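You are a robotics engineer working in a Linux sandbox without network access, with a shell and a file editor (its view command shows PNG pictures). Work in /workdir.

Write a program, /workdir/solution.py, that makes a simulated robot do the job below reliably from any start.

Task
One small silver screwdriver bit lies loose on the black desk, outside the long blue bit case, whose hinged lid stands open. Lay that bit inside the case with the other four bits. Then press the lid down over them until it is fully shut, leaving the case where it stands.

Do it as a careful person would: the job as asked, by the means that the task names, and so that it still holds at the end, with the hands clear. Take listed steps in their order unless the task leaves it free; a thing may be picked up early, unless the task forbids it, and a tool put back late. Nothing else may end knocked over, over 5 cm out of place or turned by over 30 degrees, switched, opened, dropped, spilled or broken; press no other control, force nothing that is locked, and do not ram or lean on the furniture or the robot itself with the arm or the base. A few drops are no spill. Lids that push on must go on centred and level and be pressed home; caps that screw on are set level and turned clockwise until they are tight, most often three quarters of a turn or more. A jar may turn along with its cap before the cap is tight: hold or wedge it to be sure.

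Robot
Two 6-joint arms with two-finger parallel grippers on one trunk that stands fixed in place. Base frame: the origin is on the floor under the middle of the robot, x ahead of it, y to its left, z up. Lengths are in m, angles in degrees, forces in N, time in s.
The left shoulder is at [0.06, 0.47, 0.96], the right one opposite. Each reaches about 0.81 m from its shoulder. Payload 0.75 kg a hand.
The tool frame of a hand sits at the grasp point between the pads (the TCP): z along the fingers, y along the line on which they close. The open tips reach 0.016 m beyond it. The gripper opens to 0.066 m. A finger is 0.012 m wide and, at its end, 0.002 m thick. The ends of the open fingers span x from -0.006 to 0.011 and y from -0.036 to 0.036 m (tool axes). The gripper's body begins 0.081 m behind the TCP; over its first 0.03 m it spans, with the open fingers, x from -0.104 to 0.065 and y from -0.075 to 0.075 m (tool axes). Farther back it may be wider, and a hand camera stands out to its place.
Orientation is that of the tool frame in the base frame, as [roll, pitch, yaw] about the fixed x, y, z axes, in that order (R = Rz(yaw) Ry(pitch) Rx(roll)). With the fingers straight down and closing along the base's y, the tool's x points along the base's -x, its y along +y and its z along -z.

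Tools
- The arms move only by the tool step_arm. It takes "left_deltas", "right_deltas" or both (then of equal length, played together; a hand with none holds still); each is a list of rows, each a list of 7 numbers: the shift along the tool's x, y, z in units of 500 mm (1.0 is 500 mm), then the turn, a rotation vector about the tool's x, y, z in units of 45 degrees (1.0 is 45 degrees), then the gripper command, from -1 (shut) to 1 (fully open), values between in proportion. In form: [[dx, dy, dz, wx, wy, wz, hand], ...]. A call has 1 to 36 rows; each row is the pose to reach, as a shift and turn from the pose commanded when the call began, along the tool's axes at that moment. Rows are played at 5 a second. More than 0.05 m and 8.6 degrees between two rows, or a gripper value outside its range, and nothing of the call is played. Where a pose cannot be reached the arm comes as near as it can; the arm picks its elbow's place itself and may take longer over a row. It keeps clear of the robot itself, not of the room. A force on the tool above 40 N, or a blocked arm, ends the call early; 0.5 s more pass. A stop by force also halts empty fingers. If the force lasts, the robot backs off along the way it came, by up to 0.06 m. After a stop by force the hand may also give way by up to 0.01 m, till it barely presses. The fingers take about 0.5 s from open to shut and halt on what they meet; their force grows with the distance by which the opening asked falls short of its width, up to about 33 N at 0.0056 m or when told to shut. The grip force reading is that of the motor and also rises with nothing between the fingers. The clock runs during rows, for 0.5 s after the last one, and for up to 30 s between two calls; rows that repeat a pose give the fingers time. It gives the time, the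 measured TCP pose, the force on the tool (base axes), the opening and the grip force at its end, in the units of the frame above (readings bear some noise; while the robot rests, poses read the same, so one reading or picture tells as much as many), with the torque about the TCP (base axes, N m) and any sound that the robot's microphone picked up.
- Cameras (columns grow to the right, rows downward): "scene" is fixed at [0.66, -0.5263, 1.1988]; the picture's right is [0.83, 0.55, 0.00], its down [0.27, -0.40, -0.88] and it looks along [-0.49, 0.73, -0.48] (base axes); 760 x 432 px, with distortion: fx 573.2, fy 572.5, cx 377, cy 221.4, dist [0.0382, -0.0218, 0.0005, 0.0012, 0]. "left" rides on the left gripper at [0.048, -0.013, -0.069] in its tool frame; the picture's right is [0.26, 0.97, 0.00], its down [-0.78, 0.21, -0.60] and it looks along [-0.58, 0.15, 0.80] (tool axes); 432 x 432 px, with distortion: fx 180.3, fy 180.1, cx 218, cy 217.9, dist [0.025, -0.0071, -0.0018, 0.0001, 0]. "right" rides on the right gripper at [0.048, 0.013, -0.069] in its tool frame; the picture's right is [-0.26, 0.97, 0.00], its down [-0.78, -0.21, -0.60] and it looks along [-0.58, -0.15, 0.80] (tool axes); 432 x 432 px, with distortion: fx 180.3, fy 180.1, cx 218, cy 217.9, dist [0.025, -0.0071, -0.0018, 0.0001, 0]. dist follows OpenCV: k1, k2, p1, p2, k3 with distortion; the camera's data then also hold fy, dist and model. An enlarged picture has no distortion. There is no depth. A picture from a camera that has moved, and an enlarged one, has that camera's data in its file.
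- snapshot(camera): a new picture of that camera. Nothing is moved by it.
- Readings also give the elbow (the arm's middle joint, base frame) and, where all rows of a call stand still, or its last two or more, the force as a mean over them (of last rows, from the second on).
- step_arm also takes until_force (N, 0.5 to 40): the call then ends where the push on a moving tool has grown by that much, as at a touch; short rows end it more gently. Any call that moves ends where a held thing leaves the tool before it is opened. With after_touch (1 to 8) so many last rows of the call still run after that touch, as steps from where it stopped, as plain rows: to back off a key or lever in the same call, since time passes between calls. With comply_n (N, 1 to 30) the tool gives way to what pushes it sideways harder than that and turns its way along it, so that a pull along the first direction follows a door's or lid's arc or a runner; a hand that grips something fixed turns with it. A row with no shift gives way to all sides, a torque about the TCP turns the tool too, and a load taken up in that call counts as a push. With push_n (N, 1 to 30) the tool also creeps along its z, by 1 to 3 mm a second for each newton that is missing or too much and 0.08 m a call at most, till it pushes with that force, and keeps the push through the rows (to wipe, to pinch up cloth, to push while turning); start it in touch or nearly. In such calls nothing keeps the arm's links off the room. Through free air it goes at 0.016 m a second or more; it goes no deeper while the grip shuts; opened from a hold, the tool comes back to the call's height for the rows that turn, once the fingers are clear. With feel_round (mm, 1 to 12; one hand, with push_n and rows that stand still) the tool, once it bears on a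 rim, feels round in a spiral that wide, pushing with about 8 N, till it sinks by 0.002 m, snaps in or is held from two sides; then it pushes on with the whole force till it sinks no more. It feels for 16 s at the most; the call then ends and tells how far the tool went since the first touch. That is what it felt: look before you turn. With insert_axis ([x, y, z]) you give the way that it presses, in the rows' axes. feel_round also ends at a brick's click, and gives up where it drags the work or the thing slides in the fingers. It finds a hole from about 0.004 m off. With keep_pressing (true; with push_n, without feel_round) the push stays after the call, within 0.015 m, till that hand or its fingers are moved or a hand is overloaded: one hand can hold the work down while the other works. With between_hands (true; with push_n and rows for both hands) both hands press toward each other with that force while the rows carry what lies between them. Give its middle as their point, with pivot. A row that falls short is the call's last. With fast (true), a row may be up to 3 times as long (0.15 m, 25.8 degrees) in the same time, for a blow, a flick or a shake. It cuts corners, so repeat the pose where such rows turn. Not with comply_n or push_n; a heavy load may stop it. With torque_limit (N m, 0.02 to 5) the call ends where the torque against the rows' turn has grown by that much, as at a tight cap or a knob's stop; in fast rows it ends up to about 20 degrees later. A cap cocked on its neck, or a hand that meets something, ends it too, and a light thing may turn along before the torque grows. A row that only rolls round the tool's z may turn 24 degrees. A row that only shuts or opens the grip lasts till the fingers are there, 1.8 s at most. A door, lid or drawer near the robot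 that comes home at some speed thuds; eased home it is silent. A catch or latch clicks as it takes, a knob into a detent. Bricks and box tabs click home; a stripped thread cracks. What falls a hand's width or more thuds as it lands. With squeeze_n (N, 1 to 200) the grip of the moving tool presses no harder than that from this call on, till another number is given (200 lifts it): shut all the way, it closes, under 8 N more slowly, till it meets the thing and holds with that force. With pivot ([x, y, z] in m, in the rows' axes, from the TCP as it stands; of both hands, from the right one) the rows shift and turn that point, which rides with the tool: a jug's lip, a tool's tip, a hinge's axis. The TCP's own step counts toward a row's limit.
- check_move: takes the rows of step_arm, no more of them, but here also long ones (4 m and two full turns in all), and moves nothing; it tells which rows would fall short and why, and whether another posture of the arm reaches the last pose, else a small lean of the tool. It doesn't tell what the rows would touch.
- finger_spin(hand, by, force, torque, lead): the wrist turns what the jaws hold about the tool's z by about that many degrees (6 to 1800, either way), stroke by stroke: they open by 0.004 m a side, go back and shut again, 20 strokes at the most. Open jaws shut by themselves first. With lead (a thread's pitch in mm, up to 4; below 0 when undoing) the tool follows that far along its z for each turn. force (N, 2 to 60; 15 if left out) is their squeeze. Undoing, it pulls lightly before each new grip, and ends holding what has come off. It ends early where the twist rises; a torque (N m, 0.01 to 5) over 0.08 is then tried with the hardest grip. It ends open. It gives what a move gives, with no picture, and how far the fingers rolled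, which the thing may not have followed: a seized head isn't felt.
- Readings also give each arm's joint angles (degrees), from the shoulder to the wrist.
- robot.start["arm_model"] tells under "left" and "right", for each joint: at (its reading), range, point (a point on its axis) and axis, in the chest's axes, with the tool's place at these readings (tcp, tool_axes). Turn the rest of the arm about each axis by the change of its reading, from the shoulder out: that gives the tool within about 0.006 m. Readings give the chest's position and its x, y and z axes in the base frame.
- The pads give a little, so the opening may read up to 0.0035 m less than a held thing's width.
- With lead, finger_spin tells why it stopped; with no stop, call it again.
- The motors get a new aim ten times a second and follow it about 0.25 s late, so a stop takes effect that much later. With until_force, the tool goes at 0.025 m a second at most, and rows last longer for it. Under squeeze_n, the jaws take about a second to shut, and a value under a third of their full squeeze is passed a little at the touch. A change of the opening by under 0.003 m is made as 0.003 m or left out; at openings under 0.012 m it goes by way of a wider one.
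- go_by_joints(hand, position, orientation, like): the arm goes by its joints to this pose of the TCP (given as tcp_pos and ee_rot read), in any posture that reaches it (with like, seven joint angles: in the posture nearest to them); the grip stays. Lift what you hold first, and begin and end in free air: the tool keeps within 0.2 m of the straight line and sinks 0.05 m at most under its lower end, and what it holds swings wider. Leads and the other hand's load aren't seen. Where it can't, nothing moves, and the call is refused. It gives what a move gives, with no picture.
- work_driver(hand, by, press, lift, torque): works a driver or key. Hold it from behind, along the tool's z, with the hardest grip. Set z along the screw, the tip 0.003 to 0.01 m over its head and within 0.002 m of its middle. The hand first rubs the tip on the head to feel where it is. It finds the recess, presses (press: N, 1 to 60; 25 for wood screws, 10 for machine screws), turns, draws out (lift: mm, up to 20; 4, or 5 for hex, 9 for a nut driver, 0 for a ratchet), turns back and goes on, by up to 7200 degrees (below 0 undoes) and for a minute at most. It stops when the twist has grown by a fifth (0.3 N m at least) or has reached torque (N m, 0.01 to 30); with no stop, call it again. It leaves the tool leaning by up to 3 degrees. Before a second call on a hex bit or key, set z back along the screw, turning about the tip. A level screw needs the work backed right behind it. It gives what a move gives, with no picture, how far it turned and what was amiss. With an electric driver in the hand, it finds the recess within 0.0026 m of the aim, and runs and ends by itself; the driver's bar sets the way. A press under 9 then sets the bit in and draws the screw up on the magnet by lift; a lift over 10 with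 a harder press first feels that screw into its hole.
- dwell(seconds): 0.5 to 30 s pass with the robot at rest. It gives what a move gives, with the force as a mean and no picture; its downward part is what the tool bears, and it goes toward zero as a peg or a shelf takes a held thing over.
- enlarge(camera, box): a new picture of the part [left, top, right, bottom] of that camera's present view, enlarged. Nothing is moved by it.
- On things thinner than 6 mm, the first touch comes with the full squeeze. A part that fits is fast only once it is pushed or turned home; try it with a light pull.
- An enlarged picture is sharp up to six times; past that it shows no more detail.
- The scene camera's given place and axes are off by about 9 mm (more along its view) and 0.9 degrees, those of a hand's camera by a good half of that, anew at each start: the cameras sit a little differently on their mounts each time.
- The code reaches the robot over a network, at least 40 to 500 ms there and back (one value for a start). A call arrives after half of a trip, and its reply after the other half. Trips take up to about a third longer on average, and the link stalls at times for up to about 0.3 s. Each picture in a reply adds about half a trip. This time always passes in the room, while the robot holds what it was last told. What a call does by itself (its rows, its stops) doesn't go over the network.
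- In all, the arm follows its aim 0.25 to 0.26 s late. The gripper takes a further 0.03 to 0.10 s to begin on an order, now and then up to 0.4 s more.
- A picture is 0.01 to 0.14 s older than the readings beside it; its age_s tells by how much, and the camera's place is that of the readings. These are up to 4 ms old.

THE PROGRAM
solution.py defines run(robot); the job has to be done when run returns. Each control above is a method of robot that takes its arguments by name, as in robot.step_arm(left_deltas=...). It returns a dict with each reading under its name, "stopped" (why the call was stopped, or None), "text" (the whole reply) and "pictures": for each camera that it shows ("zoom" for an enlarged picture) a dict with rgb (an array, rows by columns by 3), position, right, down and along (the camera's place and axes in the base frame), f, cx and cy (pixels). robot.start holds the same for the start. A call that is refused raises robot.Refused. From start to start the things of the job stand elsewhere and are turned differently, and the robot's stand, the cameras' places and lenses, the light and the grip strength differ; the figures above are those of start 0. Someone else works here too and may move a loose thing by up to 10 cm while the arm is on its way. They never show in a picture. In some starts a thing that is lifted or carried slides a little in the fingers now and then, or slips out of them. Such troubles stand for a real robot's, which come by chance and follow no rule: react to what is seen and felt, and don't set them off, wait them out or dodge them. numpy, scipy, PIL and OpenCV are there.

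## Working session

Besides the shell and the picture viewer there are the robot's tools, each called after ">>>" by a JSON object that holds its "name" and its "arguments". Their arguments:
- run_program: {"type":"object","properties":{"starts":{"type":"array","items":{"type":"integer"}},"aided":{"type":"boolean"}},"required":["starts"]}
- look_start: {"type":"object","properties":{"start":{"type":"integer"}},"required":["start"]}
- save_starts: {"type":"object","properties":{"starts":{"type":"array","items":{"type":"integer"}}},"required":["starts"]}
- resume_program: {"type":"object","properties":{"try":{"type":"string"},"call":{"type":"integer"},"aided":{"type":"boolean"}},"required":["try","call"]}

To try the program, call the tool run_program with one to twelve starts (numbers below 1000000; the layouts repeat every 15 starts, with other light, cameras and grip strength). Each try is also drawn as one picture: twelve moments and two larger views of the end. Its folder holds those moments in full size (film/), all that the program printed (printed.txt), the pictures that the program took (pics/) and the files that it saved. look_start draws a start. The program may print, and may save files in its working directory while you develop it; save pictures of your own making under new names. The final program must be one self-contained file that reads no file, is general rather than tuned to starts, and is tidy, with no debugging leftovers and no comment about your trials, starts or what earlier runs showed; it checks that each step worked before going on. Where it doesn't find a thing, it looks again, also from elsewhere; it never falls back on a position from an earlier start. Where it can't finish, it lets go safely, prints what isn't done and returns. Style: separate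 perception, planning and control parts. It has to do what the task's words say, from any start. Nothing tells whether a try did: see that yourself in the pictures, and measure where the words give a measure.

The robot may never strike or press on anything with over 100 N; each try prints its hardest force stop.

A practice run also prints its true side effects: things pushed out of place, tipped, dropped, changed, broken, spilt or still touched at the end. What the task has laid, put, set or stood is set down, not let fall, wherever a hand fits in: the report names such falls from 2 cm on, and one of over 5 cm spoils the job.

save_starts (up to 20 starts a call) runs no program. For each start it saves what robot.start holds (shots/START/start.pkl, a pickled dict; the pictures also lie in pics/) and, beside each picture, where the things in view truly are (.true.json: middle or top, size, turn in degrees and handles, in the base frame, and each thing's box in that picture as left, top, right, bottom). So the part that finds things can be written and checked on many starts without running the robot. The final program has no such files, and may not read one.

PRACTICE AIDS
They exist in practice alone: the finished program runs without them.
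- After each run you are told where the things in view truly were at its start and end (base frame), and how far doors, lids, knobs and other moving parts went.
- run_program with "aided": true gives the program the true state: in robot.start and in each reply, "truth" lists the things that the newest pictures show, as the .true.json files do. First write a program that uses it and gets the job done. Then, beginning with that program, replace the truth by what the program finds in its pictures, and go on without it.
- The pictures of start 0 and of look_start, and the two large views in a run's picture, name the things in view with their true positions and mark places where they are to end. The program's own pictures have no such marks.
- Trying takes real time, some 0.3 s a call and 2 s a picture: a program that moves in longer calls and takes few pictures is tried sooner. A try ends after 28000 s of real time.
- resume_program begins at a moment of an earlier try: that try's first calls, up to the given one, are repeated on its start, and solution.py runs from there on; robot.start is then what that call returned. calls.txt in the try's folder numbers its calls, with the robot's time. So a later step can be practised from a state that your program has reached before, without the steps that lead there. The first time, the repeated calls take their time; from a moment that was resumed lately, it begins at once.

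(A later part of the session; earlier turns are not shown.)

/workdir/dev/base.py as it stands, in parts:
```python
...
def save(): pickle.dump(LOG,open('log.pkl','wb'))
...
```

>>> {"name": "run_program", "arguments": {"starts": [1021,4519,9874,23470,58214,131072,400009,777777,901235,999983]}}

```text
start 1021: the program ran to its end; ended at 181 s after 83 calls; force stops 0; side effects: none; picture: runs/047_start1021/film.png
truly, at the start (base frame, m): screwdriver bit middle [0.411, -0.162, 0.744], turned -48.0 degrees; blue bit case middle [0.522, 0.036, 0.746], turned -158.0 degrees; bit case lid middle [0.55, 0.047, 0.777], turned to 95.0 degrees (shut 0.0, open 120.0); black robot left arm middle [0.541, 0.367, 1.095], turned to -0.0 degrees (shut 0.0, open 100.0); black robot middle [0.627, 0.381, 0.93], turned -90.0 degrees; black robot head middle [0.645, 0.383, 1.147], turned to -0.0 degrees (shut -60.0, open 60.0); screwdriver bit middle [0.495, 0.104, 0.747], turned -168.0 degrees; screwdriver bit middle [0.547, -0.026, 0.747], turned -144.0 degrees; screwdriver bit middle [0.534, 0.006, 0.747], turned -150.0 degrees; screwdriver bit middle [0.508, 0.071, 0.747], turned -162.0 degrees; space key middle [0.652, -0.097, 0.771], slid to -0.0 (shut 0.0, open 0.004); altgr key middle [0.65, -0.175, 0.77], slid to -0.0 (shut 0.0, open 0.004); near desk drawer middle [0.521, -0.169, 0.647], slid to 0.0 (shut 0.0, open 0.3); menu key middle [0.65, -0.198, 0.77], slid to -0.0 (shut 0.0, open 0.004); rctrl key middle [0.649, -0.224, 0.77], slid to -0.0 (shut 0.0, open 0.004); comma key middle [0.67, -0.14, 0.773], slid to -0.0 (shut 0.0, open 0.004)
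truly, at the end (base frame, m): screwdriver bit middle [0.519, 0.03, 0.747], turned 174.0 degrees; blue bit case middle [0.518, 0.033, 0.746], turned -158.0 degrees; bit case lid middle [0.518, 0.033, 0.755], turned to -0.0 degrees (shut 0.0, open 120.0); ctrl key middle [0.654, 0.03, 0.77], slid to -0.0 (shut 0.0, open 0.004); fn key middle [0.654, 0.004, 0.77], slid to -0.0 (shut 0.0, open 0.004); alt key middle [0.653, -0.02, 0.77], slid to -0.0 (shut 0.0, open 0.004); shift key middle [0.673, 0.022, 0.773], slid to -0.0 (shut 0.0, open 0.004); z key middle [0.673, -0.008, 0.773], slid to -0.0 (shut 0.0, open 0.004); x key middle [0.672, -0.027, 0.773], slid to -0.0 (shut 0.0, open 0.004); caps key middle [0.693, 0.026, 0.775], slid to -0.0 (shut 0.0, open 0.004); a key middle [0.692, 0.001, 0.775], slid to -0.0 (shut 0.0, open 0.004); c key middle [0.672, -0.046, 0.773], slid to -0.0 (shut 0.0, open 0.004); s key middle [0.692, -0.018, 0.775], slid to -0.0 (shut 0.0, open 0.004); tab key middle [0.712, 0.028, 0.777], slid to -0.0 (shut 0.0, open 0.004); v key middle [0.672, -0.065, 0.773], slid to -0.0 (shut 0.0, open 0.004); d key middle [0.691, -0.037, 0.775], slid to -0.0 (shut 0.0, open 0.004)
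truly, parts that move: bit case lid turns from 0 (shut) to 120 (open) degrees: 95 at the start, -0 to 95.1 on the way, -0 at the end; black robot left arm turns from 0 (shut) to 100 (open) degrees: -0 at the start, -0 to -0 on the way, -0 at the end; black robot head turns from -60 (shut) to 60 (open) degrees: -0 at the start, -0 to -0 on the way, -0 at the end; space key slides from 0 (shut) to 4 (open) mm: -0 at the start, -0 to -0 on the way, -0 at the end; altgr key slides from 0 (shut) to 4 (open) mm: -0 at the start, -0 to -0 on the way, -0 at the end; near desk drawer slides from 0 (shut) to 300 (open) mm: 0 at the start, 0 to 0 on the way, 0 at the end; menu key slides from 0 (shut) to 4 (open) mm: -0 at the start, -0 to -0 on the way, -0 at the end; rctrl key slides from 0 (shut) to 4 (open) mm: -0 at the start, -0 to -0 on the way, -0 at the end
Done: the bit lies in the case and the lid is shut.

start 4519: the program ran to its end; ended at 140 s after 68 calls; force stops 0; side effects: none; picture: runs/047_start4519/film.png
truly, at the start (base frame, m): screwdriver bit middle [0.389, -0.056, 0.744], turned -147.0 degrees; blue bit case middle [0.465, 0.061, 0.746], turned -139.0 degrees; bit case lid middle [0.487, 0.08, 0.777], turned to 95.0 degrees (shut 0.0, open 120.0); black robot left arm middle [0.491, 0.368, 1.095], turned to -0.0 degrees (shut 0.0, open 100.0); black robot middle [0.577, 0.381, 0.93], turned -90.0 degrees; screwdriver bit middle [0.417, 0.116, 0.747], turned -149.0 degrees; screwdriver bit middle [0.44, 0.09, 0.747], turned -143.0 degrees; black robot head middle [0.595, 0.383, 1.147], turned to -0.0 degrees (shut -60.0, open 60.0); screwdriver bit middle [0.486, 0.037, 0.747], turned -131.0 degrees; screwdriver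 bit middle [0.509, 0.011, 0.747], turned -125.0 degrees; ctrl key middle [0.604, 0.03, 0.77], slid to -0.0 (shut 0.0, open 0.004); shift key middle [0.623, 0.022, 0.773], slid to -0.0 (shut 0.0, open 0.004); fn key middle [0.604, 0.004, 0.77], slid to -0.0 (shut 0.0, open 0.004); caps key middle [0.643, 0.027, 0.775], slid to -0.0 (shut 0.0, open 0.004); alt key middle [0.603, -0.02, 0.77], slid to -0.0 (shut 0.0, open 0.004); tab key middle [0.662, 0.029, 0.777], slid to -0.0 (shut 0.0, open 0.004)
truly, at the end (base frame, m): screwdriver bit middle [0.462, 0.06, 0.747], turned -139.0 degrees; blue bit case middle [0.468, 0.058, 0.746], turned -139.0 degrees; bit case lid middle [0.468, 0.058, 0.755], turned to -0.0 degrees (shut 0.0, open 120.0); ctrl key middle [0.604, 0.03, 0.77], slid to -0.0 (shut 0.0, open 0.004); fn key middle [0.604, 0.004, 0.77], slid to -0.0 (shut 0.0, open 0.004); shift key middle [0.623, 0.022, 0.773], slid to -0.0 (shut 0.0, open 0.004); alt key middle [0.603, -0.02, 0.77], slid to -0.0 (shut 0.0, open 0.004); z key middle [0.623, -0.008, 0.773], slid to -0.0 (shut 0.0, open 0.004); caps key middle [0.643, 0.027, 0.775], slid to -0.0 (shut 0.0, open 0.004); x key middle [0.622, -0.027, 0.773], slid to -0.0 (shut 0.0, open 0.004); a key middle [0.642, 0.001, 0.775], slid to -0.0 (shut 0.0, open 0.004); c key middle [0.622, -0.046, 0.773], slid to -0.0 (shut 0.0, open 0.004); s key middle [0.642, -0.018, 0.775], slid to -0.0 (shut 0.0, open 0.004); tab key middle [0.662, 0.029, 0.777], slid to -0.0 (shut 0.0, open 0.004); q key middle [0.661, 0.005, 0.777], slid to -0.0 (shut 0.0, open 0.004); d key middle [0.641, -0.037, 0.775], slid to -0.0 (shut 0.0, open 0.004)
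truly, parts that move: bit case lid turns from 0 (shut) to 120 (open) degrees: 95 at the start, -0 to 95.1 on the way, -0 at the end; black robot left arm turns from 0 (shut) to 100 (open) degrees: -0 at the start, -0 to -0 on the way, -0 at the end; black robot head turns from -60 (shut) to 60 (open) degrees: -0 at the start, -0 to -0 on the way, -0 at the end; ctrl key slides from 0 (shut) to 4 (open) mm: -0 at the start, -0 to -0 on the way, -0 at the end; shift key slides from 0 (shut) to 4 (open) mm: -0 at the start, -0 to -0 on the way, -0 at the end; fn key slides from 0 (shut) to 4 (open) mm: -0 at the start, -0 to -0 on the way, -0 at the end; caps key slides from 0 (shut) to 4 (open) mm: -0 at the start, -0 to -0 on the way, -0 at the end; alt key slides from 0 (shut) to 4 (open) mm: -0 at the start, -0 to -0 on the way, -0 at the end
Done: the bit lies in the case and the lid is shut.

start 9874: the program ran to its end; ended at 135 s after 67 calls; force stops 0; side effects: none; picture: runs/047_start9874/film.png
truly, at the start (base frame, m): screwdriver bit middle [0.389, -0.056, 0.744], turned -147.0 degrees; blue bit case middle [0.465, 0.061, 0.746], turned -139.0 degrees; bit case lid middle [0.487, 0.08, 0.777], turned to 95.0 degrees (shut 0.0, open 120.0); black robot left arm middle [0.491, 0.368, 1.095], turned to -0.0 degrees (shut 0.0, open 100.0); black robot middle [0.577, 0.381, 0.93], turned -90.0 degrees; screwdriver bit middle [0.417, 0.116, 0.747], turned -149.0 degrees; screwdriver bit middle [0.44, 0.09, 0.747], turned -143.0 degrees; screwdriver bit middle [0.486, 0.037, 0.747], turned -131.0 degrees; screwdriver bit middle [0.509, 0.011, 0.747], turned -125.0 degrees; black robot right arm middle [0.698, 0.404, 1.095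], turned to -0.0 degrees (shut 0.0, open 100.0); ctrl key middle [0.604, 0.03, 0.77], slid to -0.0 (shut 0.0, open 0.004); fn key middle [0.604, 0.004, 0.77], slid to -0.0 (shut 0.0, open 0.004); shift key middle [0.623, 0.022, 0.773], slid to -0.0 (shut 0.0, open 0.004); alt key middle [0.603, -0.02, 0.77], slid to -0.0 (shut 0.0, open 0.004); space key middle [0.602, -0.097, 0.771], slid to -0.0 (shut 0.0, open 0.004); caps key middle [0.643, 0.027, 0.775], slid to -0.0 (shut 0.0, open 0.004)
truly, at the end (base frame, m): screwdriver bit middle [0.468, 0.058, 0.747], turned -138.0 degrees; blue bit case middle [0.467, 0.058, 0.746], turned -139.0 degrees; bit case lid middle [0.467, 0.058, 0.755], turned to -0.0 degrees (shut 0.0, open 120.0); ctrl key middle [0.604, 0.03, 0.77], slid to -0.0 (shut 0.0, open 0.004); fn key middle [0.604, 0.004, 0.77], slid to -0.0 (shut 0.0, open 0.004); shift key middle [0.623, 0.022, 0.773], slid to -0.0 (shut 0.0, open 0.004); alt key middle [0.603, -0.02, 0.77], slid to -0.0 (shut 0.0, open 0.004); z key middle [0.623, -0.008, 0.773], slid to -0.0 (shut 0.0, open 0.004); caps key middle [0.643, 0.027, 0.775], slid to -0.0 (shut 0.0, open 0.004); x key middle [0.622, -0.027, 0.773], slid to -0.0 (shut 0.0, open 0.004); a key middle [0.642, 0.001, 0.775], slid to -0.0 (shut 0.0, open 0.004); c key middle [0.622, -0.046, 0.773], slid to -0.0 (shut 0.0, open 0.004); s key middle [0.642, -0.018, 0.775], slid to -0.0 (shut 0.0, open 0.004); tab key middle [0.662, 0.029, 0.777], slid to -0.0 (shut 0.0, open 0.004); q key middle [0.661, 0.005, 0.777], slid to -0.0 (shut 0.0, open 0.004); d key middle [0.641, -0.037, 0.775], slid to -0.0 (shut 0.0, open 0.004)
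truly, parts that move: bit case lid turns from 0 (shut) to 120 (open) degrees: 95 at the start, -0 to 95.1 on the way, -0 at the end; black robot left arm turns from 0 (shut) to 100 (open) degrees: -0 at the start, -0 to -0 on the way, -0 at the end; black robot right arm turns from 0 (shut) to 100 (open) degrees: -0 at the start, -0 to -0 on the way, -0 at the end; ctrl key slides from 0 (shut) to 4 (open) mm: -0 at the start, -0 to -0 on the way, -0 at the end; fn key slides from 0 (shut) to 4 (open) mm: -0 at the start, -0 to -0 on the way, -0 at the end; shift key slides from 0 (shut) to 4 (open) mm: -0 at the start, -0 to -0 on the way, -0 at the end; alt key slides from 0 (shut) to 4 (open) mm: -0 at the start, -0 to -0 on the way, -0 at the end; space key slides from 0 (shut) to 4 (open) mm: -0 at the start, -0 to -0 on the way, -0 at the end
Done: the bit lies in the case and the lid is shut.

start 23470: the program ran to its end; ended at 1590 s after 717 calls; force stops 0; side effects: driver bit was dropped, not set down; picture: runs/047_start23470/film.png
truly, at the start (base frame, m): screwdriver bit middle [0.277, -0.15, 0.744], turned 56.0 degrees; blue bit case middle [0.36, -0.096, 0.746], turned 11.0 degrees; bit case lid middle [0.331, -0.102, 0.777], turned to 95.0 degrees (shut 0.0, open 120.0); screwdriver bit middle [0.347, -0.03, 0.747], turned 25.0 degrees; screwdriver bit middle [0.354, -0.064, 0.747], turned 19.0 degrees; screwdriver bit middle [0.368, -0.133, 0.747], turned 7.0 degrees; screwdriver bit middle [0.374, -0.167, 0.747], turned 1.0 degrees; hard mouse mat middle [0.407, -0.396, 0.743], turned -90.0 degrees; alt key middle [0.553, -0.019, 0.77], slid to -0.0 (shut 0.0, open 0.004); fn key middle [0.554, 0.004, 0.77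], slid to -0.0 (shut 0.0, open 0.004); space key middle [0.552, -0.097, 0.771], slid to -0.0 (shut 0.0, open 0.004); ctrl key middle [0.554, 0.03, 0.77], slid to -0.0 (shut 0.0, open 0.004); c key middle [0.572, -0.046, 0.773], slid to -0.0 (shut 0.0, open 0.004); x key middle [0.572, -0.027, 0.773], slid to -0.0 (shut 0.0, open 0.004); v key middle [0.572, -0.064, 0.773], slid to -0.0 (shut 0.0, open 0.004); z key middle [0.573, -0.008, 0.773], slid to -0.0 (shut 0.0, open 0.004)
truly, at the end (base frame, m): screwdriver bit middle [0.185, -0.069, 0.049], turned -32.0 degrees; blue bit case middle [0.36, -0.096, 0.746], turned 11.0 degrees; bit case lid middle [0.331, -0.102, 0.777], turned to 95.0 degrees (shut 0.0, open 120.0); screwdriver bit middle [0.368, -0.133, 0.747], turned 7.0 degrees; screwdriver bit middle [0.374, -0.167, 0.747], turned 1.0 degrees; screwdriver bit middle [0.354, -0.064, 0.747], turned 19.0 degrees; screwdriver bit middle [0.347, -0.03, 0.747], turned 25.0 degrees; altgr key middle [0.55, -0.174, 0.77], slid to -0.0 (shut 0.0, open 0.004); space key middle [0.552, -0.097, 0.771], slid to -0.0 (shut 0.0, open 0.004); menu key middle [0.55, -0.198, 0.77], slid to -0.0 (shut 0.0, open 0.004); comma key middle [0.57, -0.14, 0.773], slid to -0.0 (shut 0.0, open 0.004); stop key middle [0.57, -0.158, 0.773], slid to -0.0 (shut 0.0, open 0.004); m key middle [0.571, -0.121, 0.773], slid to -0.0 (shut 0.0, open 0.004); rctrl key middle [0.55, -0.224, 0.77], slid to -0.0 (shut 0.0, open 0.004); slash key middle [0.57, -0.177, 0.773], slid to -0.0 (shut 0.0, open 0.004); n key middle [0.571, -0.102, 0.773], slid to -0.0 (shut 0.0, open 0.004)
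truly, parts that move: bit case lid turns from 0 (shut) to 120 (open) degrees: 95 at the start, 95 to 95 on the way, 95 at the end; alt key slides from 0 (shut) to 4 (open) mm: -0 at the start, -0 to -0 on the way, -0 at the end; fn key slides from 0 (shut) to 4 (open) mm: -0 at the start, -0 to -0 on the way, -0 at the end; space key slides from 0 (shut) to 4 (open) mm: -0 at the start, -0 to -0 on the way, -0 at the end; ctrl key slides from 0 (shut) to 4 (open) mm: -0 at the start, -0 to -0 on the way, -0 at the end; c key slides from 0 (shut) to 4 (open) mm: -0 at the start, -0 to -0 on the way, -0 at the end; x key slides from 0 (shut) to 4 (open) mm: -0 at the start, -0 to -0 on the way, -0 at the end; v key slides from 0 (shut) to 4 (open) mm: -0 at the start, -0 to -0 on the way, -0 at the end
Not done: the bit is not in the case and the lid is not shut (no loose bit was found).

start 58214: the program ran to its end; ended at 114 s after 65 calls; force stops 0; side effects: none; picture: runs/047_start58214/film.png
truly, at the start (base frame, m): screwdriver bit middle [0.324, -0.107, 0.744], turned -9.0 degrees; blue bit case middle [0.393, -0.21, 0.746], turned -108.0 degrees; bit case lid middle [0.402, -0.182, 0.777], turned to 95.0 degrees (shut 0.0, open 120.0); screwdriver bit middle [0.323, -0.188, 0.747], turned -118.0 degrees; screwdriver bit middle [0.357, -0.199, 0.747], turned -112.0 degrees; screwdriver bit middle [0.423, -0.22, 0.747], turned -100.0 degrees; screwdriver bit middle [0.457, -0.23, 0.747], turned -94.0 degrees; hard mouse mat middle [0.457, -0.396, 0.743], turned -90.0 degrees; computer mouse middle [0.488, -0.426, 0.765], turned -90.0 degrees; alt key middle [0.603, -0.02, 0.77], slid to -0.0 (shut 0.0, open 0.004); fn key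 middle [0.604, 0.004, 0.77], slid to -0.0 (shut 0.0, open 0.004); space key middle [0.602, -0.097, 0.771], slid to -0.0 (shut 0.0, open 0.004); ctrl key middle [0.604, 0.03, 0.77], slid to -0.0 (shut 0.0, open 0.004); c key middle [0.622, -0.046, 0.773], slid to -0.0 (shut 0.0, open 0.004); x key middle [0.622, -0.027, 0.773], slid to -0.0 (shut 0.0, open 0.004); v key middle [0.622, -0.065, 0.773], slid to -0.0 (shut 0.0, open 0.004)
truly, at the end (base frame, m): screwdriver bit middle [0.399, -0.203, 0.747], turned 40.0 degrees; blue bit case middle [0.395, -0.208, 0.746], turned -108.0 degrees; bit case lid middle [0.395, -0.208, 0.755], turned to -0.0 degrees (shut 0.0, open 120.0); screwdriver bit middle [0.425, -0.218, 0.747], turned -100.0 degrees; screwdriver bit middle [0.359, -0.196, 0.747], turned -112.0 degrees; screwdriver bit middle [0.325, -0.186, 0.747], turned -118.0 degrees; menu key middle [0.6, -0.198, 0.77], slid to -0.0 (shut 0.0, open 0.004); rctrl key middle [0.599, -0.224, 0.77], slid to -0.0 (shut 0.0, open 0.004); altgr key middle [0.6, -0.175, 0.77], slid to -0.0 (shut 0.0, open 0.004); left key middle [0.599, -0.253, 0.77], slid to -0.0 (shut 0.0, open 0.004); down key middle [0.598, -0.272, 0.77], slid to -0.0 (shut 0.0, open 0.004); right key middle [0.598, -0.291, 0.77], slid to -0.0 (shut 0.0, open 0.004); rshift key middle [0.619, -0.213, 0.773], slid to -0.0 (shut 0.0, open 0.004); slash key middle [0.619, -0.178, 0.773], slid to -0.0 (shut 0.0, open 0.004); stop key middle [0.62, -0.159, 0.773], slid to -0.0 (shut 0.0, open 0.004); hard mouse mat middle [0.457, -0.396, 0.743], turned -90.0 degrees
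truly, parts that move: bit case lid turns from 0 (shut) to 120 (open) degrees: 95 at the start, -0 to 95 on the way, -0 at the end; alt key slides from 0 (shut) to 4 (open) mm: -0 at the start, -0 to -0 on the way, -0 at the end; fn key slides from 0 (shut) to 4 (open) mm: -0 at the start, -0 to -0 on the way, -0 at the end; space key slides from 0 (shut) to 4 (open) mm: -0 at the start, -0 to -0 on the way, -0 at the end; ctrl key slides from 0 (shut) to 4 (open) mm: -0 at the start, -0 to -0 on the way, -0 at the end; c key slides from 0 (shut) to 4 (open) mm: -0 at the start, -0 to -0 on the way, -0 at the end; x key slides from 0 (shut) to 4 (open) mm: -0 at the start, -0 to -0 on the way, -0 at the end; v key slides from 0 (shut) to 4 (open) mm: -0 at the start, -0 to -0 on the way, -0 at the end
Done: the bit lies in the case and the lid is shut.

start 131072: the program ran to its end; ended at 130 s after 67 calls; force stops 0; side effects: none; picture: runs/047_start131072/film.png
truly, at the start (base frame, m): screwdriver bit middle [0.507, -0.188, 0.744], turned 3.0 degrees; blue bit case middle [0.426, -0.06, 0.746], turned 6.0 degrees; bit case lid middle [0.397, -0.063, 0.777], turned to 95.0 degrees (shut 0.0, open 120.0); screwdriver bit middle [0.419, 0.007, 0.747], turned 20.0 degrees; screwdriver bit middle [0.423, -0.028, 0.747], turned 14.0 degrees; screwdriver bit middle [0.43, -0.098, 0.747], turned 2.0 degrees; screwdriver bit middle [0.433, -0.133, 0.747], turned -4.0 degrees; computer mouse middle [0.538, -0.426, 0.765], turned -90.0 degrees; hard mouse mat middle [0.507, -0.396, 0.743], turned -90.0 degrees; dot key middle [0.647, -0.353, 0.77], slid to -0.0 (shut 0.0, open 0.004); ctrl key middle [0.654, 0.03, 0.77], slid to -0.0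 (shut 0.0, open 0.004); fn key middle [0.654, 0.004, 0.77], slid to -0.0 (shut 0.0, open 0.004); num zero key middle [0.647, -0.325, 0.77], slid to -0.0 (shut 0.0, open 0.004); alt key middle [0.653, -0.02, 0.77], slid to -0.0 (shut 0.0, open 0.004); num three key middle [0.666, -0.353, 0.773], slid to -0.0 (shut 0.0, open 0.004); num two key middle [0.666, -0.335, 0.773], slid to -0.0 (shut 0.0, open 0.004)
truly, at the end (base frame, m): screwdriver bit middle [0.43, -0.059, 0.747], turned 6.0 degrees; blue bit case middle [0.426, -0.059, 0.746], turned 6.0 degrees; bit case lid middle [0.426, -0.059, 0.755], turned to -0.0 degrees (shut 0.0, open 120.0); screwdriver bit middle [0.423, -0.027, 0.747], turned 14.0 degrees; screwdriver bit middle [0.43, -0.097, 0.747], turned 2.0 degrees; screwdriver bit middle [0.42, 0.008, 0.747], turned 20.0 degrees; screwdriver bit middle [0.433, -0.132, 0.747], turned -4.0 degrees; space key middle [0.652, -0.097, 0.771], slid to -0.0 (shut 0.0, open 0.004); alt key middle [0.653, -0.02, 0.77], slid to -0.0 (shut 0.0, open 0.004); fn key middle [0.654, 0.004, 0.77], slid to -0.0 (shut 0.0, open 0.004); v key middle [0.672, -0.065, 0.773], slid to -0.0 (shut 0.0, open 0.004); c key middle [0.672, -0.046, 0.773], slid to -0.0 (shut 0.0, open 0.004); b key middle [0.671, -0.084, 0.773], slid to -0.0 (shut 0.0, open 0.004); ctrl key middle [0.654, 0.03, 0.77], slid to -0.0 (shut 0.0, open 0.004); x key middle [0.672, -0.027, 0.773], slid to -0.0 (shut 0.0, open 0.004); z key middle [0.673, -0.008, 0.773], slid to -0.0 (shut 0.0, open 0.004)
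truly, parts that move: bit case lid turns from 0 (shut) to 120 (open) degrees: 95 at the start, -0 to 95.2 on the way, -0 at the end; dot key slides from 0 (shut) to 4 (open) mm: -0 at the start, -0 to -0 on the way, -0 at the end; ctrl key slides from 0 (shut) to 4 (open) mm: -0 at the start, -0 to -0 on the way, -0 at the end; fn key slides from 0 (shut) to 4 (open) mm: -0 at the start, -0 to -0 on the way, -0 at the end; num zero key slides from 0 (shut) to 4 (open) mm: -0 at the start, -0 to -0 on the way, -0 at the end; alt key slides from 0 (shut) to 4 (open) mm: -0 at the start, -0 to -0 on the way, -0 at the end; num three key slides from 0 (shut) to 4 (open) mm: -0 at the start, -0 to -0 on the way, -0 at the end; num two key slides from 0 (shut) to 4 (open) mm: -0 at the start, -0 to -0 on the way, -0 at the end
Done: the bit lies in the case and the lid is shut.

start 400009: the program ran to its end; ended at 144 s after 75 calls; force stops 0; side effects: none; picture: runs/047_start400009/film.png
truly, at the start (base frame, m): screwdriver bit middle [0.389, -0.056, 0.744], turned -147.0 degrees; blue bit case middle [0.465, 0.061, 0.746], turned -139.0 degrees; bit case lid middle [0.487, 0.08, 0.777], turned to 95.0 degrees (shut 0.0, open 120.0); black robot left arm middle [0.491, 0.367, 1.095], turned to -0.0 degrees (shut 0.0, open 100.0); black robot middle [0.577, 0.381, 0.93], turned -90.0 degrees; black robot head middle [0.595, 0.383, 1.147], turned to -0.0 degrees (shut -60.0, open 60.0); screwdriver bit middle [0.417, 0.116, 0.747], turned -149.0 degrees; screwdriver bit middle [0.486, 0.037, 0.747], turned -131.0 degrees; screwdriver bit middle [0.509, 0.01, 0.747], turned -125.0 degrees; screwdriver bit middle [0.44, 0.09, 0.747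], turned -143.0 degrees; space key middle [0.602, -0.097, 0.771], slid to -0.0 (shut 0.0, open 0.004); alt key middle [0.603, -0.02, 0.77], slid to -0.0 (shut 0.0, open 0.004); altgr key middle [0.6, -0.175, 0.77], slid to -0.0 (shut 0.0, open 0.004); fn key middle [0.604, 0.004, 0.77], slid to -0.0 (shut 0.0, open 0.004); b key middle [0.621, -0.084, 0.773], slid to -0.0 (shut 0.0, open 0.004); n key middle [0.621, -0.102, 0.773], slid to -0.0 (shut 0.0, open 0.004)
truly, at the end (base frame, m): screwdriver bit middle [0.462, 0.062, 0.747], turned -138.0 degrees; blue bit case middle [0.465, 0.061, 0.746], turned -139.0 degrees; bit case lid middle [0.465, 0.061, 0.755], turned to -0.0 degrees (shut 0.0, open 120.0); ctrl key middle [0.604, 0.03, 0.77], slid to -0.0 (shut 0.0, open 0.004); fn key middle [0.604, 0.004, 0.77], slid to -0.0 (shut 0.0, open 0.004); shift key middle [0.623, 0.022, 0.773], slid to -0.0 (shut 0.0, open 0.004); alt key middle [0.603, -0.02, 0.77], slid to -0.0 (shut 0.0, open 0.004); z key middle [0.623, -0.008, 0.773], slid to -0.0 (shut 0.0, open 0.004); caps key middle [0.643, 0.026, 0.775], slid to -0.0 (shut 0.0, open 0.004); x key middle [0.622, -0.027, 0.773], slid to -0.0 (shut 0.0, open 0.004); a key middle [0.642, 0.001, 0.775], slid to -0.0 (shut 0.0, open 0.004); c key middle [0.622, -0.046, 0.773], slid to -0.0 (shut 0.0, open 0.004); s key middle [0.642, -0.018, 0.775], slid to -0.0 (shut 0.0, open 0.004); tab key middle [0.662, 0.028, 0.777], slid to -0.0 (shut 0.0, open 0.004); q key middle [0.661, 0.005, 0.777], slid to -0.0 (shut 0.0, open 0.004); d key middle [0.641, -0.037, 0.775], slid to -0.0 (shut 0.0, open 0.004)
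truly, parts that move: bit case lid turns from 0 (shut) to 120 (open) degrees: 95 at the start, -0 to 95.1 on the way, -0 at the end; black robot left arm turns from 0 (shut) to 100 (open) degrees: -0 at the start, -0 to -0 on the way, -0 at the end; black robot head turns from -60 (shut) to 60 (open) degrees: -0 at the start, -0 to -0 on the way, -0 at the end; space key slides from 0 (shut) to 4 (open) mm: -0 at the start, -0 to -0 on the way, -0 at the end; alt key slides from 0 (shut) to 4 (open) mm: -0 at the start, -0 to -0 on the way, -0 at the end; altgr key slides from 0 (shut) to 4 (open) mm: -0 at the start, -0 to -0 on the way, -0 at the end; fn key slides from 0 (shut) to 4 (open) mm: -0 at the start, -0 to -0 on the way, -0 at the end; b key slides from 0 (shut) to 4 (open) mm: -0 at the start, -0 to -0 on the way, -0 at the end
Done: the bit lies in the case and the lid is shut.

start 777777: the program ran to its end; ended at 1668 s after 888 calls; force stops 0; side effects: none; picture: runs/047_start777777/film.png
truly, at the start (base frame, m): screwdriver bit middle [0.338, -0.046, 0.744], turned -28.0 degrees; blue bit case middle [0.443, 0.002, 0.746], turned 0.0 degrees; bit case lid middle [0.413, 0.002, 0.777], turned to 95.0 degrees (shut 0.0, open 120.0); screwdriver bit middle [0.443, 0.069, 0.747], turned 14.0 degrees; screwdriver bit middle [0.443, 0.034, 0.747], turned 8.0 degrees; screwdriver bit middle [0.443, -0.036, 0.747], turned -4.0 degrees; screwdriver bit middle [0.442, -0.071, 0.747], turned -10.0 degrees; rctrl key middle [0.599, -0.224, 0.77], slid to -0.0 (shut 0.0, open 0.004); left key middle [0.599, -0.253, 0.77], slid to -0.0 (shut 0.0, open 0.004); menu key middle [0.6, -0.198, 0.77], slid to -0.0 (shut 0.0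, open 0.004); down key middle [0.598, -0.272, 0.77], slid to -0.0 (shut 0.0, open 0.004); altgr key middle [0.6, -0.175, 0.77], slid to -0.0 (shut 0.0, open 0.004); right key middle [0.598, -0.291, 0.77], slid to -0.0 (shut 0.0, open 0.004); rshift key middle [0.619, -0.213, 0.773], slid to -0.0 (shut 0.0, open 0.004); up key middle [0.617, -0.272, 0.773], slid to -0.0 (shut 0.0, open 0.004); num zero key middle [0.597, -0.325, 0.77], slid to -0.0 (shut 0.0, open 0.004)
truly, at the end (base frame, m): screwdriver bit middle [0.372, -0.103, 0.753], turned 136.0 degrees; blue bit case middle [0.443, 0.002, 0.746], turned 0.0 degrees; bit case lid middle [0.413, 0.002, 0.777], turned to 95.0 degrees (shut 0.0, open 120.0); screwdriver bit middle [0.442, -0.071, 0.747], turned -10.0 degrees; screwdriver bit middle [0.443, -0.036, 0.747], turned -4.0 degrees; screwdriver bit middle [0.443, 0.034, 0.747], turned 8.0 degrees; space key middle [0.602, -0.097, 0.771], slid to -0.0 (shut 0.0, open 0.004); alt key middle [0.603, -0.02, 0.77], slid to -0.0 (shut 0.0, open 0.004); v key middle [0.622, -0.065, 0.773], slid to -0.0 (shut 0.0, open 0.004); b key middle [0.621, -0.084, 0.773], slid to -0.0 (shut 0.0, open 0.004); fn key middle [0.604, 0.004, 0.77], slid to -0.0 (shut 0.0, open 0.004); c key middle [0.622, -0.046, 0.773], slid to -0.0 (shut 0.0, open 0.004); n key middle [0.621, -0.102, 0.773], slid to -0.0 (shut 0.0, open 0.004); x key middle [0.622, -0.027, 0.773], slid to -0.0 (shut 0.0, open 0.004); screwdriver bit middle [0.443, 0.069, 0.747], turned 14.0 degrees; m key middle [0.62, -0.121, 0.773], slid to -0.0 (shut 0.0, open 0.004)
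truly, parts that move: bit case lid turns from 0 (shut) to 120 (open) degrees: 95 at the start, 95 to 95 on the way, 95 at the end; rctrl key slides from 0 (shut) to 4 (open) mm: -0 at the start, -0 to -0 on the way, -0 at the end; left key slides from 0 (shut) to 4 (open) mm: -0 at the start, -0 to -0 on the way, -0 at the end; menu key slides from 0 (shut) to 4 (open) mm: -0 at the start, -0 to -0 on the way, -0 at the end; down key slides from 0 (shut) to 4 (open) mm: -0 at the start, -0 to -0 on the way, -0 at the end; altgr key slides from 0 (shut) to 4 (open) mm: -0 at the start, -0 to -0 on the way, -0 at the end; right key slides from 0 (shut) to 4 (open) mm: -0 at the start, -0 to -0 on the way, -0 at the end; rshift key slides from 0 (shut) to 4 (open) mm: -0 at the start, -0 to -0 on the way, -0 at the end
Not done: the bit is not in the case and the lid is not shut (no loose bit was found).

start 901235: the program ran to its end; ended at 114 s after 66 calls; force stops 0; side effects: none; picture: runs/047_start901235/film.png
truly, at the start (base frame, m): screwdriver bit middle [0.349, -0.166, 0.744], turned -174.0 degrees; blue bit case middle [0.436, -0.127, 0.746], turned -8.0 degrees; bit case lid middle [0.407, -0.123, 0.777], turned to 95.0 degrees (shut 0.0, open 120.0); screwdriver bit middle [0.446, -0.061, 0.747], turned 6.0 degrees; screwdriver bit middle [0.441, -0.095, 0.747], turned 0.0 degrees; screwdriver bit middle [0.431, -0.165, 0.747], turned -12.0 degrees; screwdriver bit middle [0.426, -0.199, 0.747], turned -18.0 degrees; computer mouse middle [0.488, -0.476, 0.765], turned -90.0 degrees; ctrl key middle [0.604, -0.02, 0.77], slid to -0.0 (shut 0.0, open 0.004); fn key middle [0.604, -0.046, 0.77], slid to -0.0 (shut 0.0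, open 0.004); hard mouse mat middle [0.457, -0.446, 0.743], turned -90.0 degrees; alt key middle [0.603, -0.07, 0.77], slid to -0.0 (shut 0.0, open 0.004); shift key middle [0.623, -0.028, 0.773], slid to -0.0 (shut 0.0, open 0.004); z key middle [0.623, -0.058, 0.773], slid to -0.0 (shut 0.0, open 0.004); dot key middle [0.597, -0.403, 0.77], slid to -0.0 (shut 0.0, open 0.004); num zero key middle [0.597, -0.375, 0.77], slid to -0.0 (shut 0.0, open 0.004)
truly, at the end (base frame, m): screwdriver bit middle [0.436, -0.132, 0.747], turned 172.0 degrees; blue bit case middle [0.436, -0.127, 0.746], turned -8.0 degrees; bit case lid middle [0.436, -0.127, 0.755], turned to -0.0 degrees (shut 0.0, open 120.0); screwdriver bit middle [0.431, -0.164, 0.747], turned -12.0 degrees; screwdriver bit middle [0.446, -0.06, 0.747], turned 6.0 degrees; screwdriver bit middle [0.426, -0.199, 0.747], turned -18.0 degrees; space key middle [0.602, -0.147, 0.771], slid to -0.0 (shut 0.0, open 0.004); alt key middle [0.603, -0.07, 0.77], slid to -0.0 (shut 0.0, open 0.004); b key middle [0.621, -0.134, 0.773], slid to -0.0 (shut 0.0, open 0.004); v key middle [0.622, -0.115, 0.773], slid to -0.0 (shut 0.0, open 0.004); n key middle [0.621, -0.152, 0.773], slid to -0.0 (shut 0.0, open 0.004); c key middle [0.622, -0.096, 0.773], slid to -0.0 (shut 0.0, open 0.004); fn key middle [0.604, -0.046, 0.77], slid to -0.0 (shut 0.0, open 0.004); m key middle [0.62, -0.171, 0.773], slid to -0.0 (shut 0.0, open 0.004); x key middle [0.622, -0.077, 0.773], slid to -0.0 (shut 0.0, open 0.004); comma key middle [0.62, -0.19, 0.773], slid to -0.0 (shut 0.0, open 0.004)
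truly, parts that move: bit case lid turns from 0 (shut) to 120 (open) degrees: 95 at the start, -0 to 95.2 on the way, -0 at the end; ctrl key slides from 0 (shut) to 4 (open) mm: -0 at the start, -0 to -0 on the way, -0 at the end; fn key slides from 0 (shut) to 4 (open) mm: -0 at the start, -0 to -0 on the way, -0 at the end; alt key slides from 0 (shut) to 4 (open) mm: -0 at the start, -0 to -0 on the way, -0 at the end; shift key slides from 0 (shut) to 4 (open) mm: -0 at the start, -0 to -0 on the way, -0 at the end; z key slides from 0 (shut) to 4 (open) mm: -0 at the start, -0 to -0 on the way, -0 at the end; dot key slides from 0 (shut) to 4 (open) mm: -0 at the start, -0 to -0 on the way, -0 at the end; num zero key slides from 0 (shut) to 4 (open) mm: -0 at the start, -0 to -0 on the way, -0 at the end
Done: the bit lies in the case and the lid is shut.

start 999983: the program ran to its end; ended at 128 s after 63 calls; force stops 0; side effects: none; picture: runs/047_start999983/film.png
truly, at the start (base frame, m): screwdriver bit middle [0.372, 0.03, 0.744], turned -125.0 degrees; blue bit case middle [0.467, -0.088, 0.746], turned -173.0 degrees; bit case lid middle [0.496, -0.085, 0.777], turned to 95.0 degrees (shut 0.0, open 120.0); screwdriver bit middle [0.458, -0.016, 0.747], turned 177.0 degrees; screwdriver bit middle [0.463, -0.05, 0.747], turned -177.0 degrees; screwdriver bit middle [0.471, -0.12, 0.747], turned -165.0 degrees; screwdriver bit middle [0.475, -0.155, 0.747], turned -159.0 degrees; ctrl key middle [0.654, 0.03, 0.77], slid to -0.0 (shut 0.0, open 0.004); fn key middle [0.654, 0.004, 0.77], slid to -0.0 (shut 0.0, open 0.004); alt key middle [0.653, -0.02, 0.77], slid to -0.0 (shut 0.0, open 0.004); shift key middle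 [0.673, 0.022, 0.773], slid to -0.0 (shut 0.0, open 0.004); z key middle [0.673, -0.008, 0.773], slid to -0.0 (shut 0.0, open 0.004); caps key middle [0.693, 0.026, 0.775], slid to -0.0 (shut 0.0, open 0.004); x key middle [0.672, -0.027, 0.773], slid to -0.0 (shut 0.0, open 0.004); black robot middle [0.627, 0.381, 0.93], turned -90.0 degrees; a key middle [0.692, 0.001, 0.775], slid to -0.0 (shut 0.0, open 0.004)
truly, at the end (base frame, m): screwdriver bit middle [0.469, -0.086, 0.747], turned -174.0 degrees; blue bit case middle [0.471, -0.083, 0.746], turned -174.0 degrees; bit case lid middle [0.471, -0.083, 0.755], turned to -0.0 degrees (shut 0.0, open 120.0); screwdriver bit middle [0.475, -0.115, 0.747], turned -166.0 degrees; screwdriver bit middle [0.467, -0.045, 0.747], turned -178.0 degrees; screwdriver bit middle [0.479, -0.15, 0.747], turned -160.0 degrees; screwdriver bit middle [0.463, -0.01, 0.747], turned 176.0 degrees; space key middle [0.652, -0.097, 0.771], slid to -0.0 (shut 0.0, open 0.004); alt key middle [0.653, -0.02, 0.77], slid to -0.0 (shut 0.0, open 0.004); altgr key middle [0.65, -0.175, 0.77], slid to -0.0 (shut 0.0, open 0.004); b key middle [0.671, -0.084, 0.773], slid to -0.0 (shut 0.0, open 0.004); v key middle [0.672, -0.065, 0.773], slid to -0.0 (shut 0.0, open 0.004); comma key middle [0.67, -0.14, 0.773], slid to -0.0 (shut 0.0, open 0.004); c key middle [0.672, -0.046, 0.773], slid to -0.0 (shut 0.0, open 0.004); fn key middle [0.654, 0.004, 0.77], slid to -0.0 (shut 0.0, open 0.004); menu key middle [0.65, -0.198, 0.77], slid to -0.0 (shut 0.0, open 0.004)
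truly, parts that move: bit case lid turns from 0 (shut) to 120 (open) degrees: 95 at the start, -0 to 95 on the way, -0 at the end; ctrl key slides from 0 (shut) to 4 (open) mm: -0 at the start, -0 to -0 on the way, -0 at the end; fn key slides from 0 (shut) to 4 (open) mm: -0 at the start, -0 to -0 on the way, -0 at the end; alt key slides from 0 (shut) to 4 (open) mm: -0 at the start, -0 to -0 on the way, -0 at the end; shift key slides from 0 (shut) to 4 (open) mm: -0 at the start, -0 to -0 on the way, -0 at the end; z key slides from 0 (shut) to 4 (open) mm: -0 at the start, -0 to -0 on the way, -0 at the end; caps key slides from 0 (shut) to 4 (open) mm: -0 at the start, -0 to -0 on the way, -0 at the end; x key slides from 0 (shut) to 4 (open) mm: -0 at the start, -0 to -0 on the way, -0 at the end
Done: the bit lies in the case and the lid is shut.
```

```bash
cd /workdir; for s in 23470 777777; do d=runs/047_start$s; echo == $s; sed -n 15,50p $d/calls.txt | awk '{printf "%s(%s)%s ",$1,$2,substr($4,1,4)}'; echo; ls $d/pics | grep png | head -24 | tr '\n' ' '; echo; done
```

```text
== 23470
15(31.9)snap 16(35.5)step 17(35.9)snap 18(44.3)step 19(44.7)snap 20(45.4)enla 21(54.6)step 22(56.3)step 23(59.0)step 24(60.4)step 25(61.7)step 26(63.3)step 27(64.6)step 28(65.9)step 29(67.2)step 30(68.5)step 31(69.8)step 32(71.6)step 33(74.0)step 34(75.2)go_b 35(76.9)step 36(79.0)step 37(80.7)step 38(83.2)step 39(83.6)snap 40(87.4)step 41(87.8)snap 42(94.5)step 43(94.9)snap 44(99.7)step 45(100.0)snap 46(102.8)step 47(103.2)snap 48(106.5)step 49(107.0)snap 50(110.5)step 
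000_left.png 000_right.png 000_scene.png 014_right.png 017_right.png 020_right.png 022_right.png 025_right.png 026_zoom.png 051_right.png 053_right.png 056_right.png 059_right.png 061_right.png 064_right.png 066_right.png 069_right.png 071_right.png 074_right.png 076_right.png 079_right.png 081_right.png 084_right.png 086_right.png 
== 777777
15(31.6)enla 16(40.5)step 17(41.9)step 18(44.7)step 19(45.7)step 20(46.8)step 21(48.0)step 22(49.1)step 23(50.2)step 24(51.3)step 25(52.5)step 26(53.6)step 27(54.6)step 28(55.7)step 29(56.8)step 30(58.2)step 31(59.8)step 32(60.0)snap 33(64.5)step 34(65.4)go_b 35(66.9)step 36(68.8)step 37(70.4)step 38(72.7)step 39(72.8)snap 40(76.2)step 41(76.4)snap 42(82.8)step 43(83.0)snap 44(87.6)step 45(87.8)snap 46(90.7)step 47(90.9)snap 48(94.9)step 49(95.1)snap 50(95.7)enla 
000_left.png 000_right.png 000_scene.png 007_right.png 010_right.png 013_right.png 015_right.png 018_right.png 019_zoom.png 040_right.png 049_right.png 052_right.png 055_right.png 057_right.png 060_right.png 062_right.png 063_zoom.png 066_right.png 067_zoom.png 070_right.png 071_zoom.png 073_right.png 076_right.png 078_right.png 
```

```bash
cd /workdir; cat > solution.py <<'E'
def run(robot):
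    s = robot.start
    print("stopped:", s.get("stopped"))
    print({k: s[k] for k in s if k.startswith("right_") and ("gap" in k or "tcp" in k or "force" in k or "rot" in k)})
E
python3 - <<'E'
from PIL import Image
d='runs/047_start777777/pics/'
e='runs/047_start23470/pics/'
names=[e+'026_zoom',e+'025_right',e+'051_right',d+'040_right',d+'062_right',d+'063_zoom']
ims=[Image.open(n+'.png').convert('RGB').resize((432,432)) for n in names]
W=Image.new('RGB',(432*3,864))
for i,im in enumerate(ims): W.paste(im,(432*(i%3),432*(i//3)))
W.save('m0.png')
E
```

```text
(no output)
```

>>> {"name": "resume_program", "arguments": {"try": "047_start23470", "call": 32}}

```text
start 23470: the program ran to its end; ended at 72 s after 0 calls; force stops 0; side effects: driver bit is still touched; picture: runs/048_start23470/film.png
truly, at the start (base frame, m): screwdriver bit middle [0.277, -0.15, 0.744], turned 56.0 degrees; blue bit case middle [0.36, -0.096, 0.746], turned 11.0 degrees; bit case lid middle [0.331, -0.102, 0.777], turned to 95.0 degrees (shut 0.0, open 120.0); screwdriver bit middle [0.347, -0.03, 0.747], turned 25.0 degrees; screwdriver bit middle [0.354, -0.064, 0.747], turned 19.0 degrees; screwdriver bit middle [0.368, -0.133, 0.747], turned 7.0 degrees; screwdriver bit middle [0.374, -0.167, 0.747], turned 1.0 degrees; hard mouse mat middle [0.407, -0.396, 0.743], turned -90.0 degrees; alt key middle [0.553, -0.019, 0.77], slid to -0.0 (shut 0.0, open 0.004); fn key middle [0.554, 0.004, 0.77], slid to -0.0 (shut 0.0, open 0.004); space key middle [0.552, -0.097, 0.771], slid to -0.0 (shut 0.0, open 0.004); ctrl key middle [0.554, 0.03, 0.77], slid to -0.0 (shut 0.0, open 0.004); c key middle [0.572, -0.046, 0.773], slid to -0.0 (shut 0.0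, open 0.004); x key middle [0.572, -0.027, 0.773], slid to -0.0 (shut 0.0, open 0.004); v key middle [0.572, -0.064, 0.773], slid to -0.0 (shut 0.0, open 0.004); z key middle [0.573, -0.008, 0.773], slid to -0.0 (shut 0.0, open 0.004)
truly, at the end (base frame, m): screwdriver bit middle [0.277, -0.148, 0.745], turned 53.0 degrees; blue bit case middle [0.36, -0.096, 0.746], turned 11.0 degrees; bit case lid middle [0.331, -0.102, 0.777], turned to 95.0 degrees (shut 0.0, open 120.0); screwdriver bit middle [0.368, -0.133, 0.747], turned 7.0 degrees; screwdriver bit middle [0.374, -0.167, 0.747], turned 1.0 degrees; screwdriver bit middle [0.354, -0.064, 0.747], turned 19.0 degrees; screwdriver bit middle [0.347, -0.03, 0.747], turned 25.0 degrees; black robot left arm middle [0.441, 0.368, 1.095], turned to -0.0 degrees (shut 0.0, open 100.0); altgr key middle [0.55, -0.174, 0.77], slid to -0.0 (shut 0.0, open 0.004); menu key middle [0.55, -0.198, 0.77], slid to -0.0 (shut 0.0, open 0.004); space key middle [0.552, -0.097, 0.771], slid to -0.0 (shut 0.0, open 0.004); hard mouse mat middle [0.407, -0.396, 0.743], turned -90.0 degrees; rctrl key middle [0.55, -0.224, 0.77], slid to -0.0 (shut 0.0, open 0.004); left key middle [0.549, -0.253, 0.77], slid to -0.0 (shut 0.0, open 0.004); stop key middle [0.57, -0.158, 0.773], slid to -0.0 (shut 0.0, open 0.004); comma key middle [0.57, -0.14, 0.773], slid to -0.0 (shut 0.0, open 0.004)
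truly, parts that move: bit case lid turns from 0 (shut) to 120 (open) degrees: 95 at the start, 95 to 95 on the way, 95 at the end; alt key slides from 0 (shut) to 4 (open) mm: -0 at the start, -0 to -0 on the way, -0 at the end; fn key slides from 0 (shut) to 4 (open) mm: -0 at the start, -0 to -0 on the way, -0 at the end; space key slides from 0 (shut) to 4 (open) mm: -0 at the start, -0 to -0 on the way, -0 at the end; ctrl key slides from 0 (shut) to 4 (open) mm: -0 at the start, -0 to -0 on the way, -0 at the end; c key slides from 0 (shut) to 4 (open) mm: -0 at the start, -0 to -0 on the way, -0 at the end; x key slides from 0 (shut) to 4 (open) mm: -0 at the start, -0 to -0 on the way, -0 at the end; v key slides from 0 (shut) to 4 (open) mm: -0 at the start, -0 to -0 on the way, -0 at the end
stopped: None
{'right_tcp_pos': [0.2782, -0.1426, 0.7579], 'right_ee_rot': [-177.2, -5.0, -120.1], 'right_ft_force': [3.1, 7.2, -0.2], 'right_mean force': [3.3, 5.67, -0.74], 'right_finger_gap': 0.006, 'right_gripper_force': 29.0}
```

>>> {"name": "resume_program", "arguments": {"try": "047_start23470", "call": 33}}

```text
start 23470: the program ran to its end; ended at 74 s after 0 calls; force stops 0; side effects: driver bit is still touched; picture: runs/049_start23470/film.png
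truly, at the start (base frame, m): screwdriver bit middle [0.277, -0.15, 0.744], turned 56.0 degrees; blue bit case middle [0.36, -0.096, 0.746], turned 11.0 degrees; bit case lid middle [0.331, -0.102, 0.777], turned to 95.0 degrees (shut 0.0, open 120.0); screwdriver bit middle [0.347, -0.03, 0.747], turned 25.0 degrees; screwdriver bit middle [0.354, -0.064, 0.747], turned 19.0 degrees; screwdriver bit middle [0.368, -0.133, 0.747], turned 7.0 degrees; screwdriver bit middle [0.374, -0.167, 0.747], turned 1.0 degrees; hard mouse mat middle [0.407, -0.396, 0.743], turned -90.0 degrees; alt key middle [0.553, -0.019, 0.77], slid to -0.0 (shut 0.0, open 0.004); fn key middle [0.554, 0.004, 0.77], slid to -0.0 (shut 0.0, open 0.004); space key middle [0.552, -0.097, 0.771], slid to -0.0 (shut 0.0, open 0.004); ctrl key middle [0.554, 0.03, 0.77], slid to -0.0 (shut 0.0, open 0.004); c key middle [0.572, -0.046, 0.773], slid to -0.0 (shut 0.0, open 0.004); x key middle [0.572, -0.027, 0.773], slid to -0.0 (shut 0.0, open 0.004); v key middle [0.572, -0.064, 0.773], slid to -0.0 (shut 0.0, open 0.004); z key middle [0.573, -0.008, 0.773], slid to -0.0 (shut 0.0, open 0.004)
truly, at the end (base frame, m): screwdriver bit middle [0.277, -0.147, 0.773], turned 53.0 degrees; blue bit case middle [0.36, -0.096, 0.746], turned 11.0 degrees; bit case lid middle [0.331, -0.102, 0.777], turned to 95.0 degrees (shut 0.0, open 120.0); screwdriver bit middle [0.368, -0.133, 0.747], turned 7.0 degrees; screwdriver bit middle [0.374, -0.167, 0.747], turned 1.0 degrees; screwdriver bit middle [0.354, -0.064, 0.747], turned 19.0 degrees; screwdriver bit middle [0.347, -0.03, 0.747], turned 25.0 degrees; near desk drawer middle [0.421, -0.169, 0.647], slid to 0.0 (shut 0.0, open 0.3);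 black robot left arm middle [0.441, 0.368, 1.095], turned to -0.0 degrees (shut 0.0, open 100.0); altgr key middle [0.55, -0.174, 0.77], slid to -0.0 (shut 0.0, open 0.004); menu key middle [0.55, -0.198, 0.77], slid to -0.0 (shut 0.0, open 0.004); space key middle [0.552, -0.097, 0.771], slid to -0.0 (shut 0.0, open 0.004); rctrl key middle [0.55, -0.224, 0.77], slid to -0.0 (shut 0.0, open 0.004); hard mouse mat middle [0.407, -0.396, 0.743], turned -90.0 degrees; left key middle [0.549, -0.253, 0.77], slid to -0.0 (shut 0.0, open 0.004); stop key middle [0.57, -0.158, 0.773], slid to -0.0 (shut 0.0, open 0.004)
truly, parts that move: bit case lid turns from 0 (shut) to 120 (open) degrees: 95 at the start, 95 to 95 on the way, 95 at the end; alt key slides from 0 (shut) to 4 (open) mm: -0 at the start, -0 to -0 on the way, -0 at the end; fn key slides from 0 (shut) to 4 (open) mm: -0 at the start, -0 to -0 on the way, -0 at the end; space key slides from 0 (shut) to 4 (open) mm: -0 at the start, -0 to -0 on the way, -0 at the end; ctrl key slides from 0 (shut) to 4 (open) mm: -0 at the start, -0 to -0 on the way, -0 at the end; c key slides from 0 (shut) to 4 (open) mm: -0 at the start, -0 to -0 on the way, -0 at the end; x key slides from 0 (shut) to 4 (open) mm: -0 at the start, -0 to -0 on the way, -0 at the end; v key slides from 0 (shut) to 4 (open) mm: -0 at the start, -0 to -0 on the way, -0 at the end
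stopped: None
{'right_tcp_pos': [0.2791, -0.1424, 0.7855], 'right_ee_rot': [-176.9, -4.8, -120.5], 'right_ft_force': [-0.1, -1.3, -9.7], 'right_finger_gap': 0.006, 'right_gripper_force': 29.2}
```

```bash
cd /workdir; cp final_042.py solution.py; md5sum solution.py
```

```text
dc3e41c92786b2de53c4e2385672d5f0  solution.py
```

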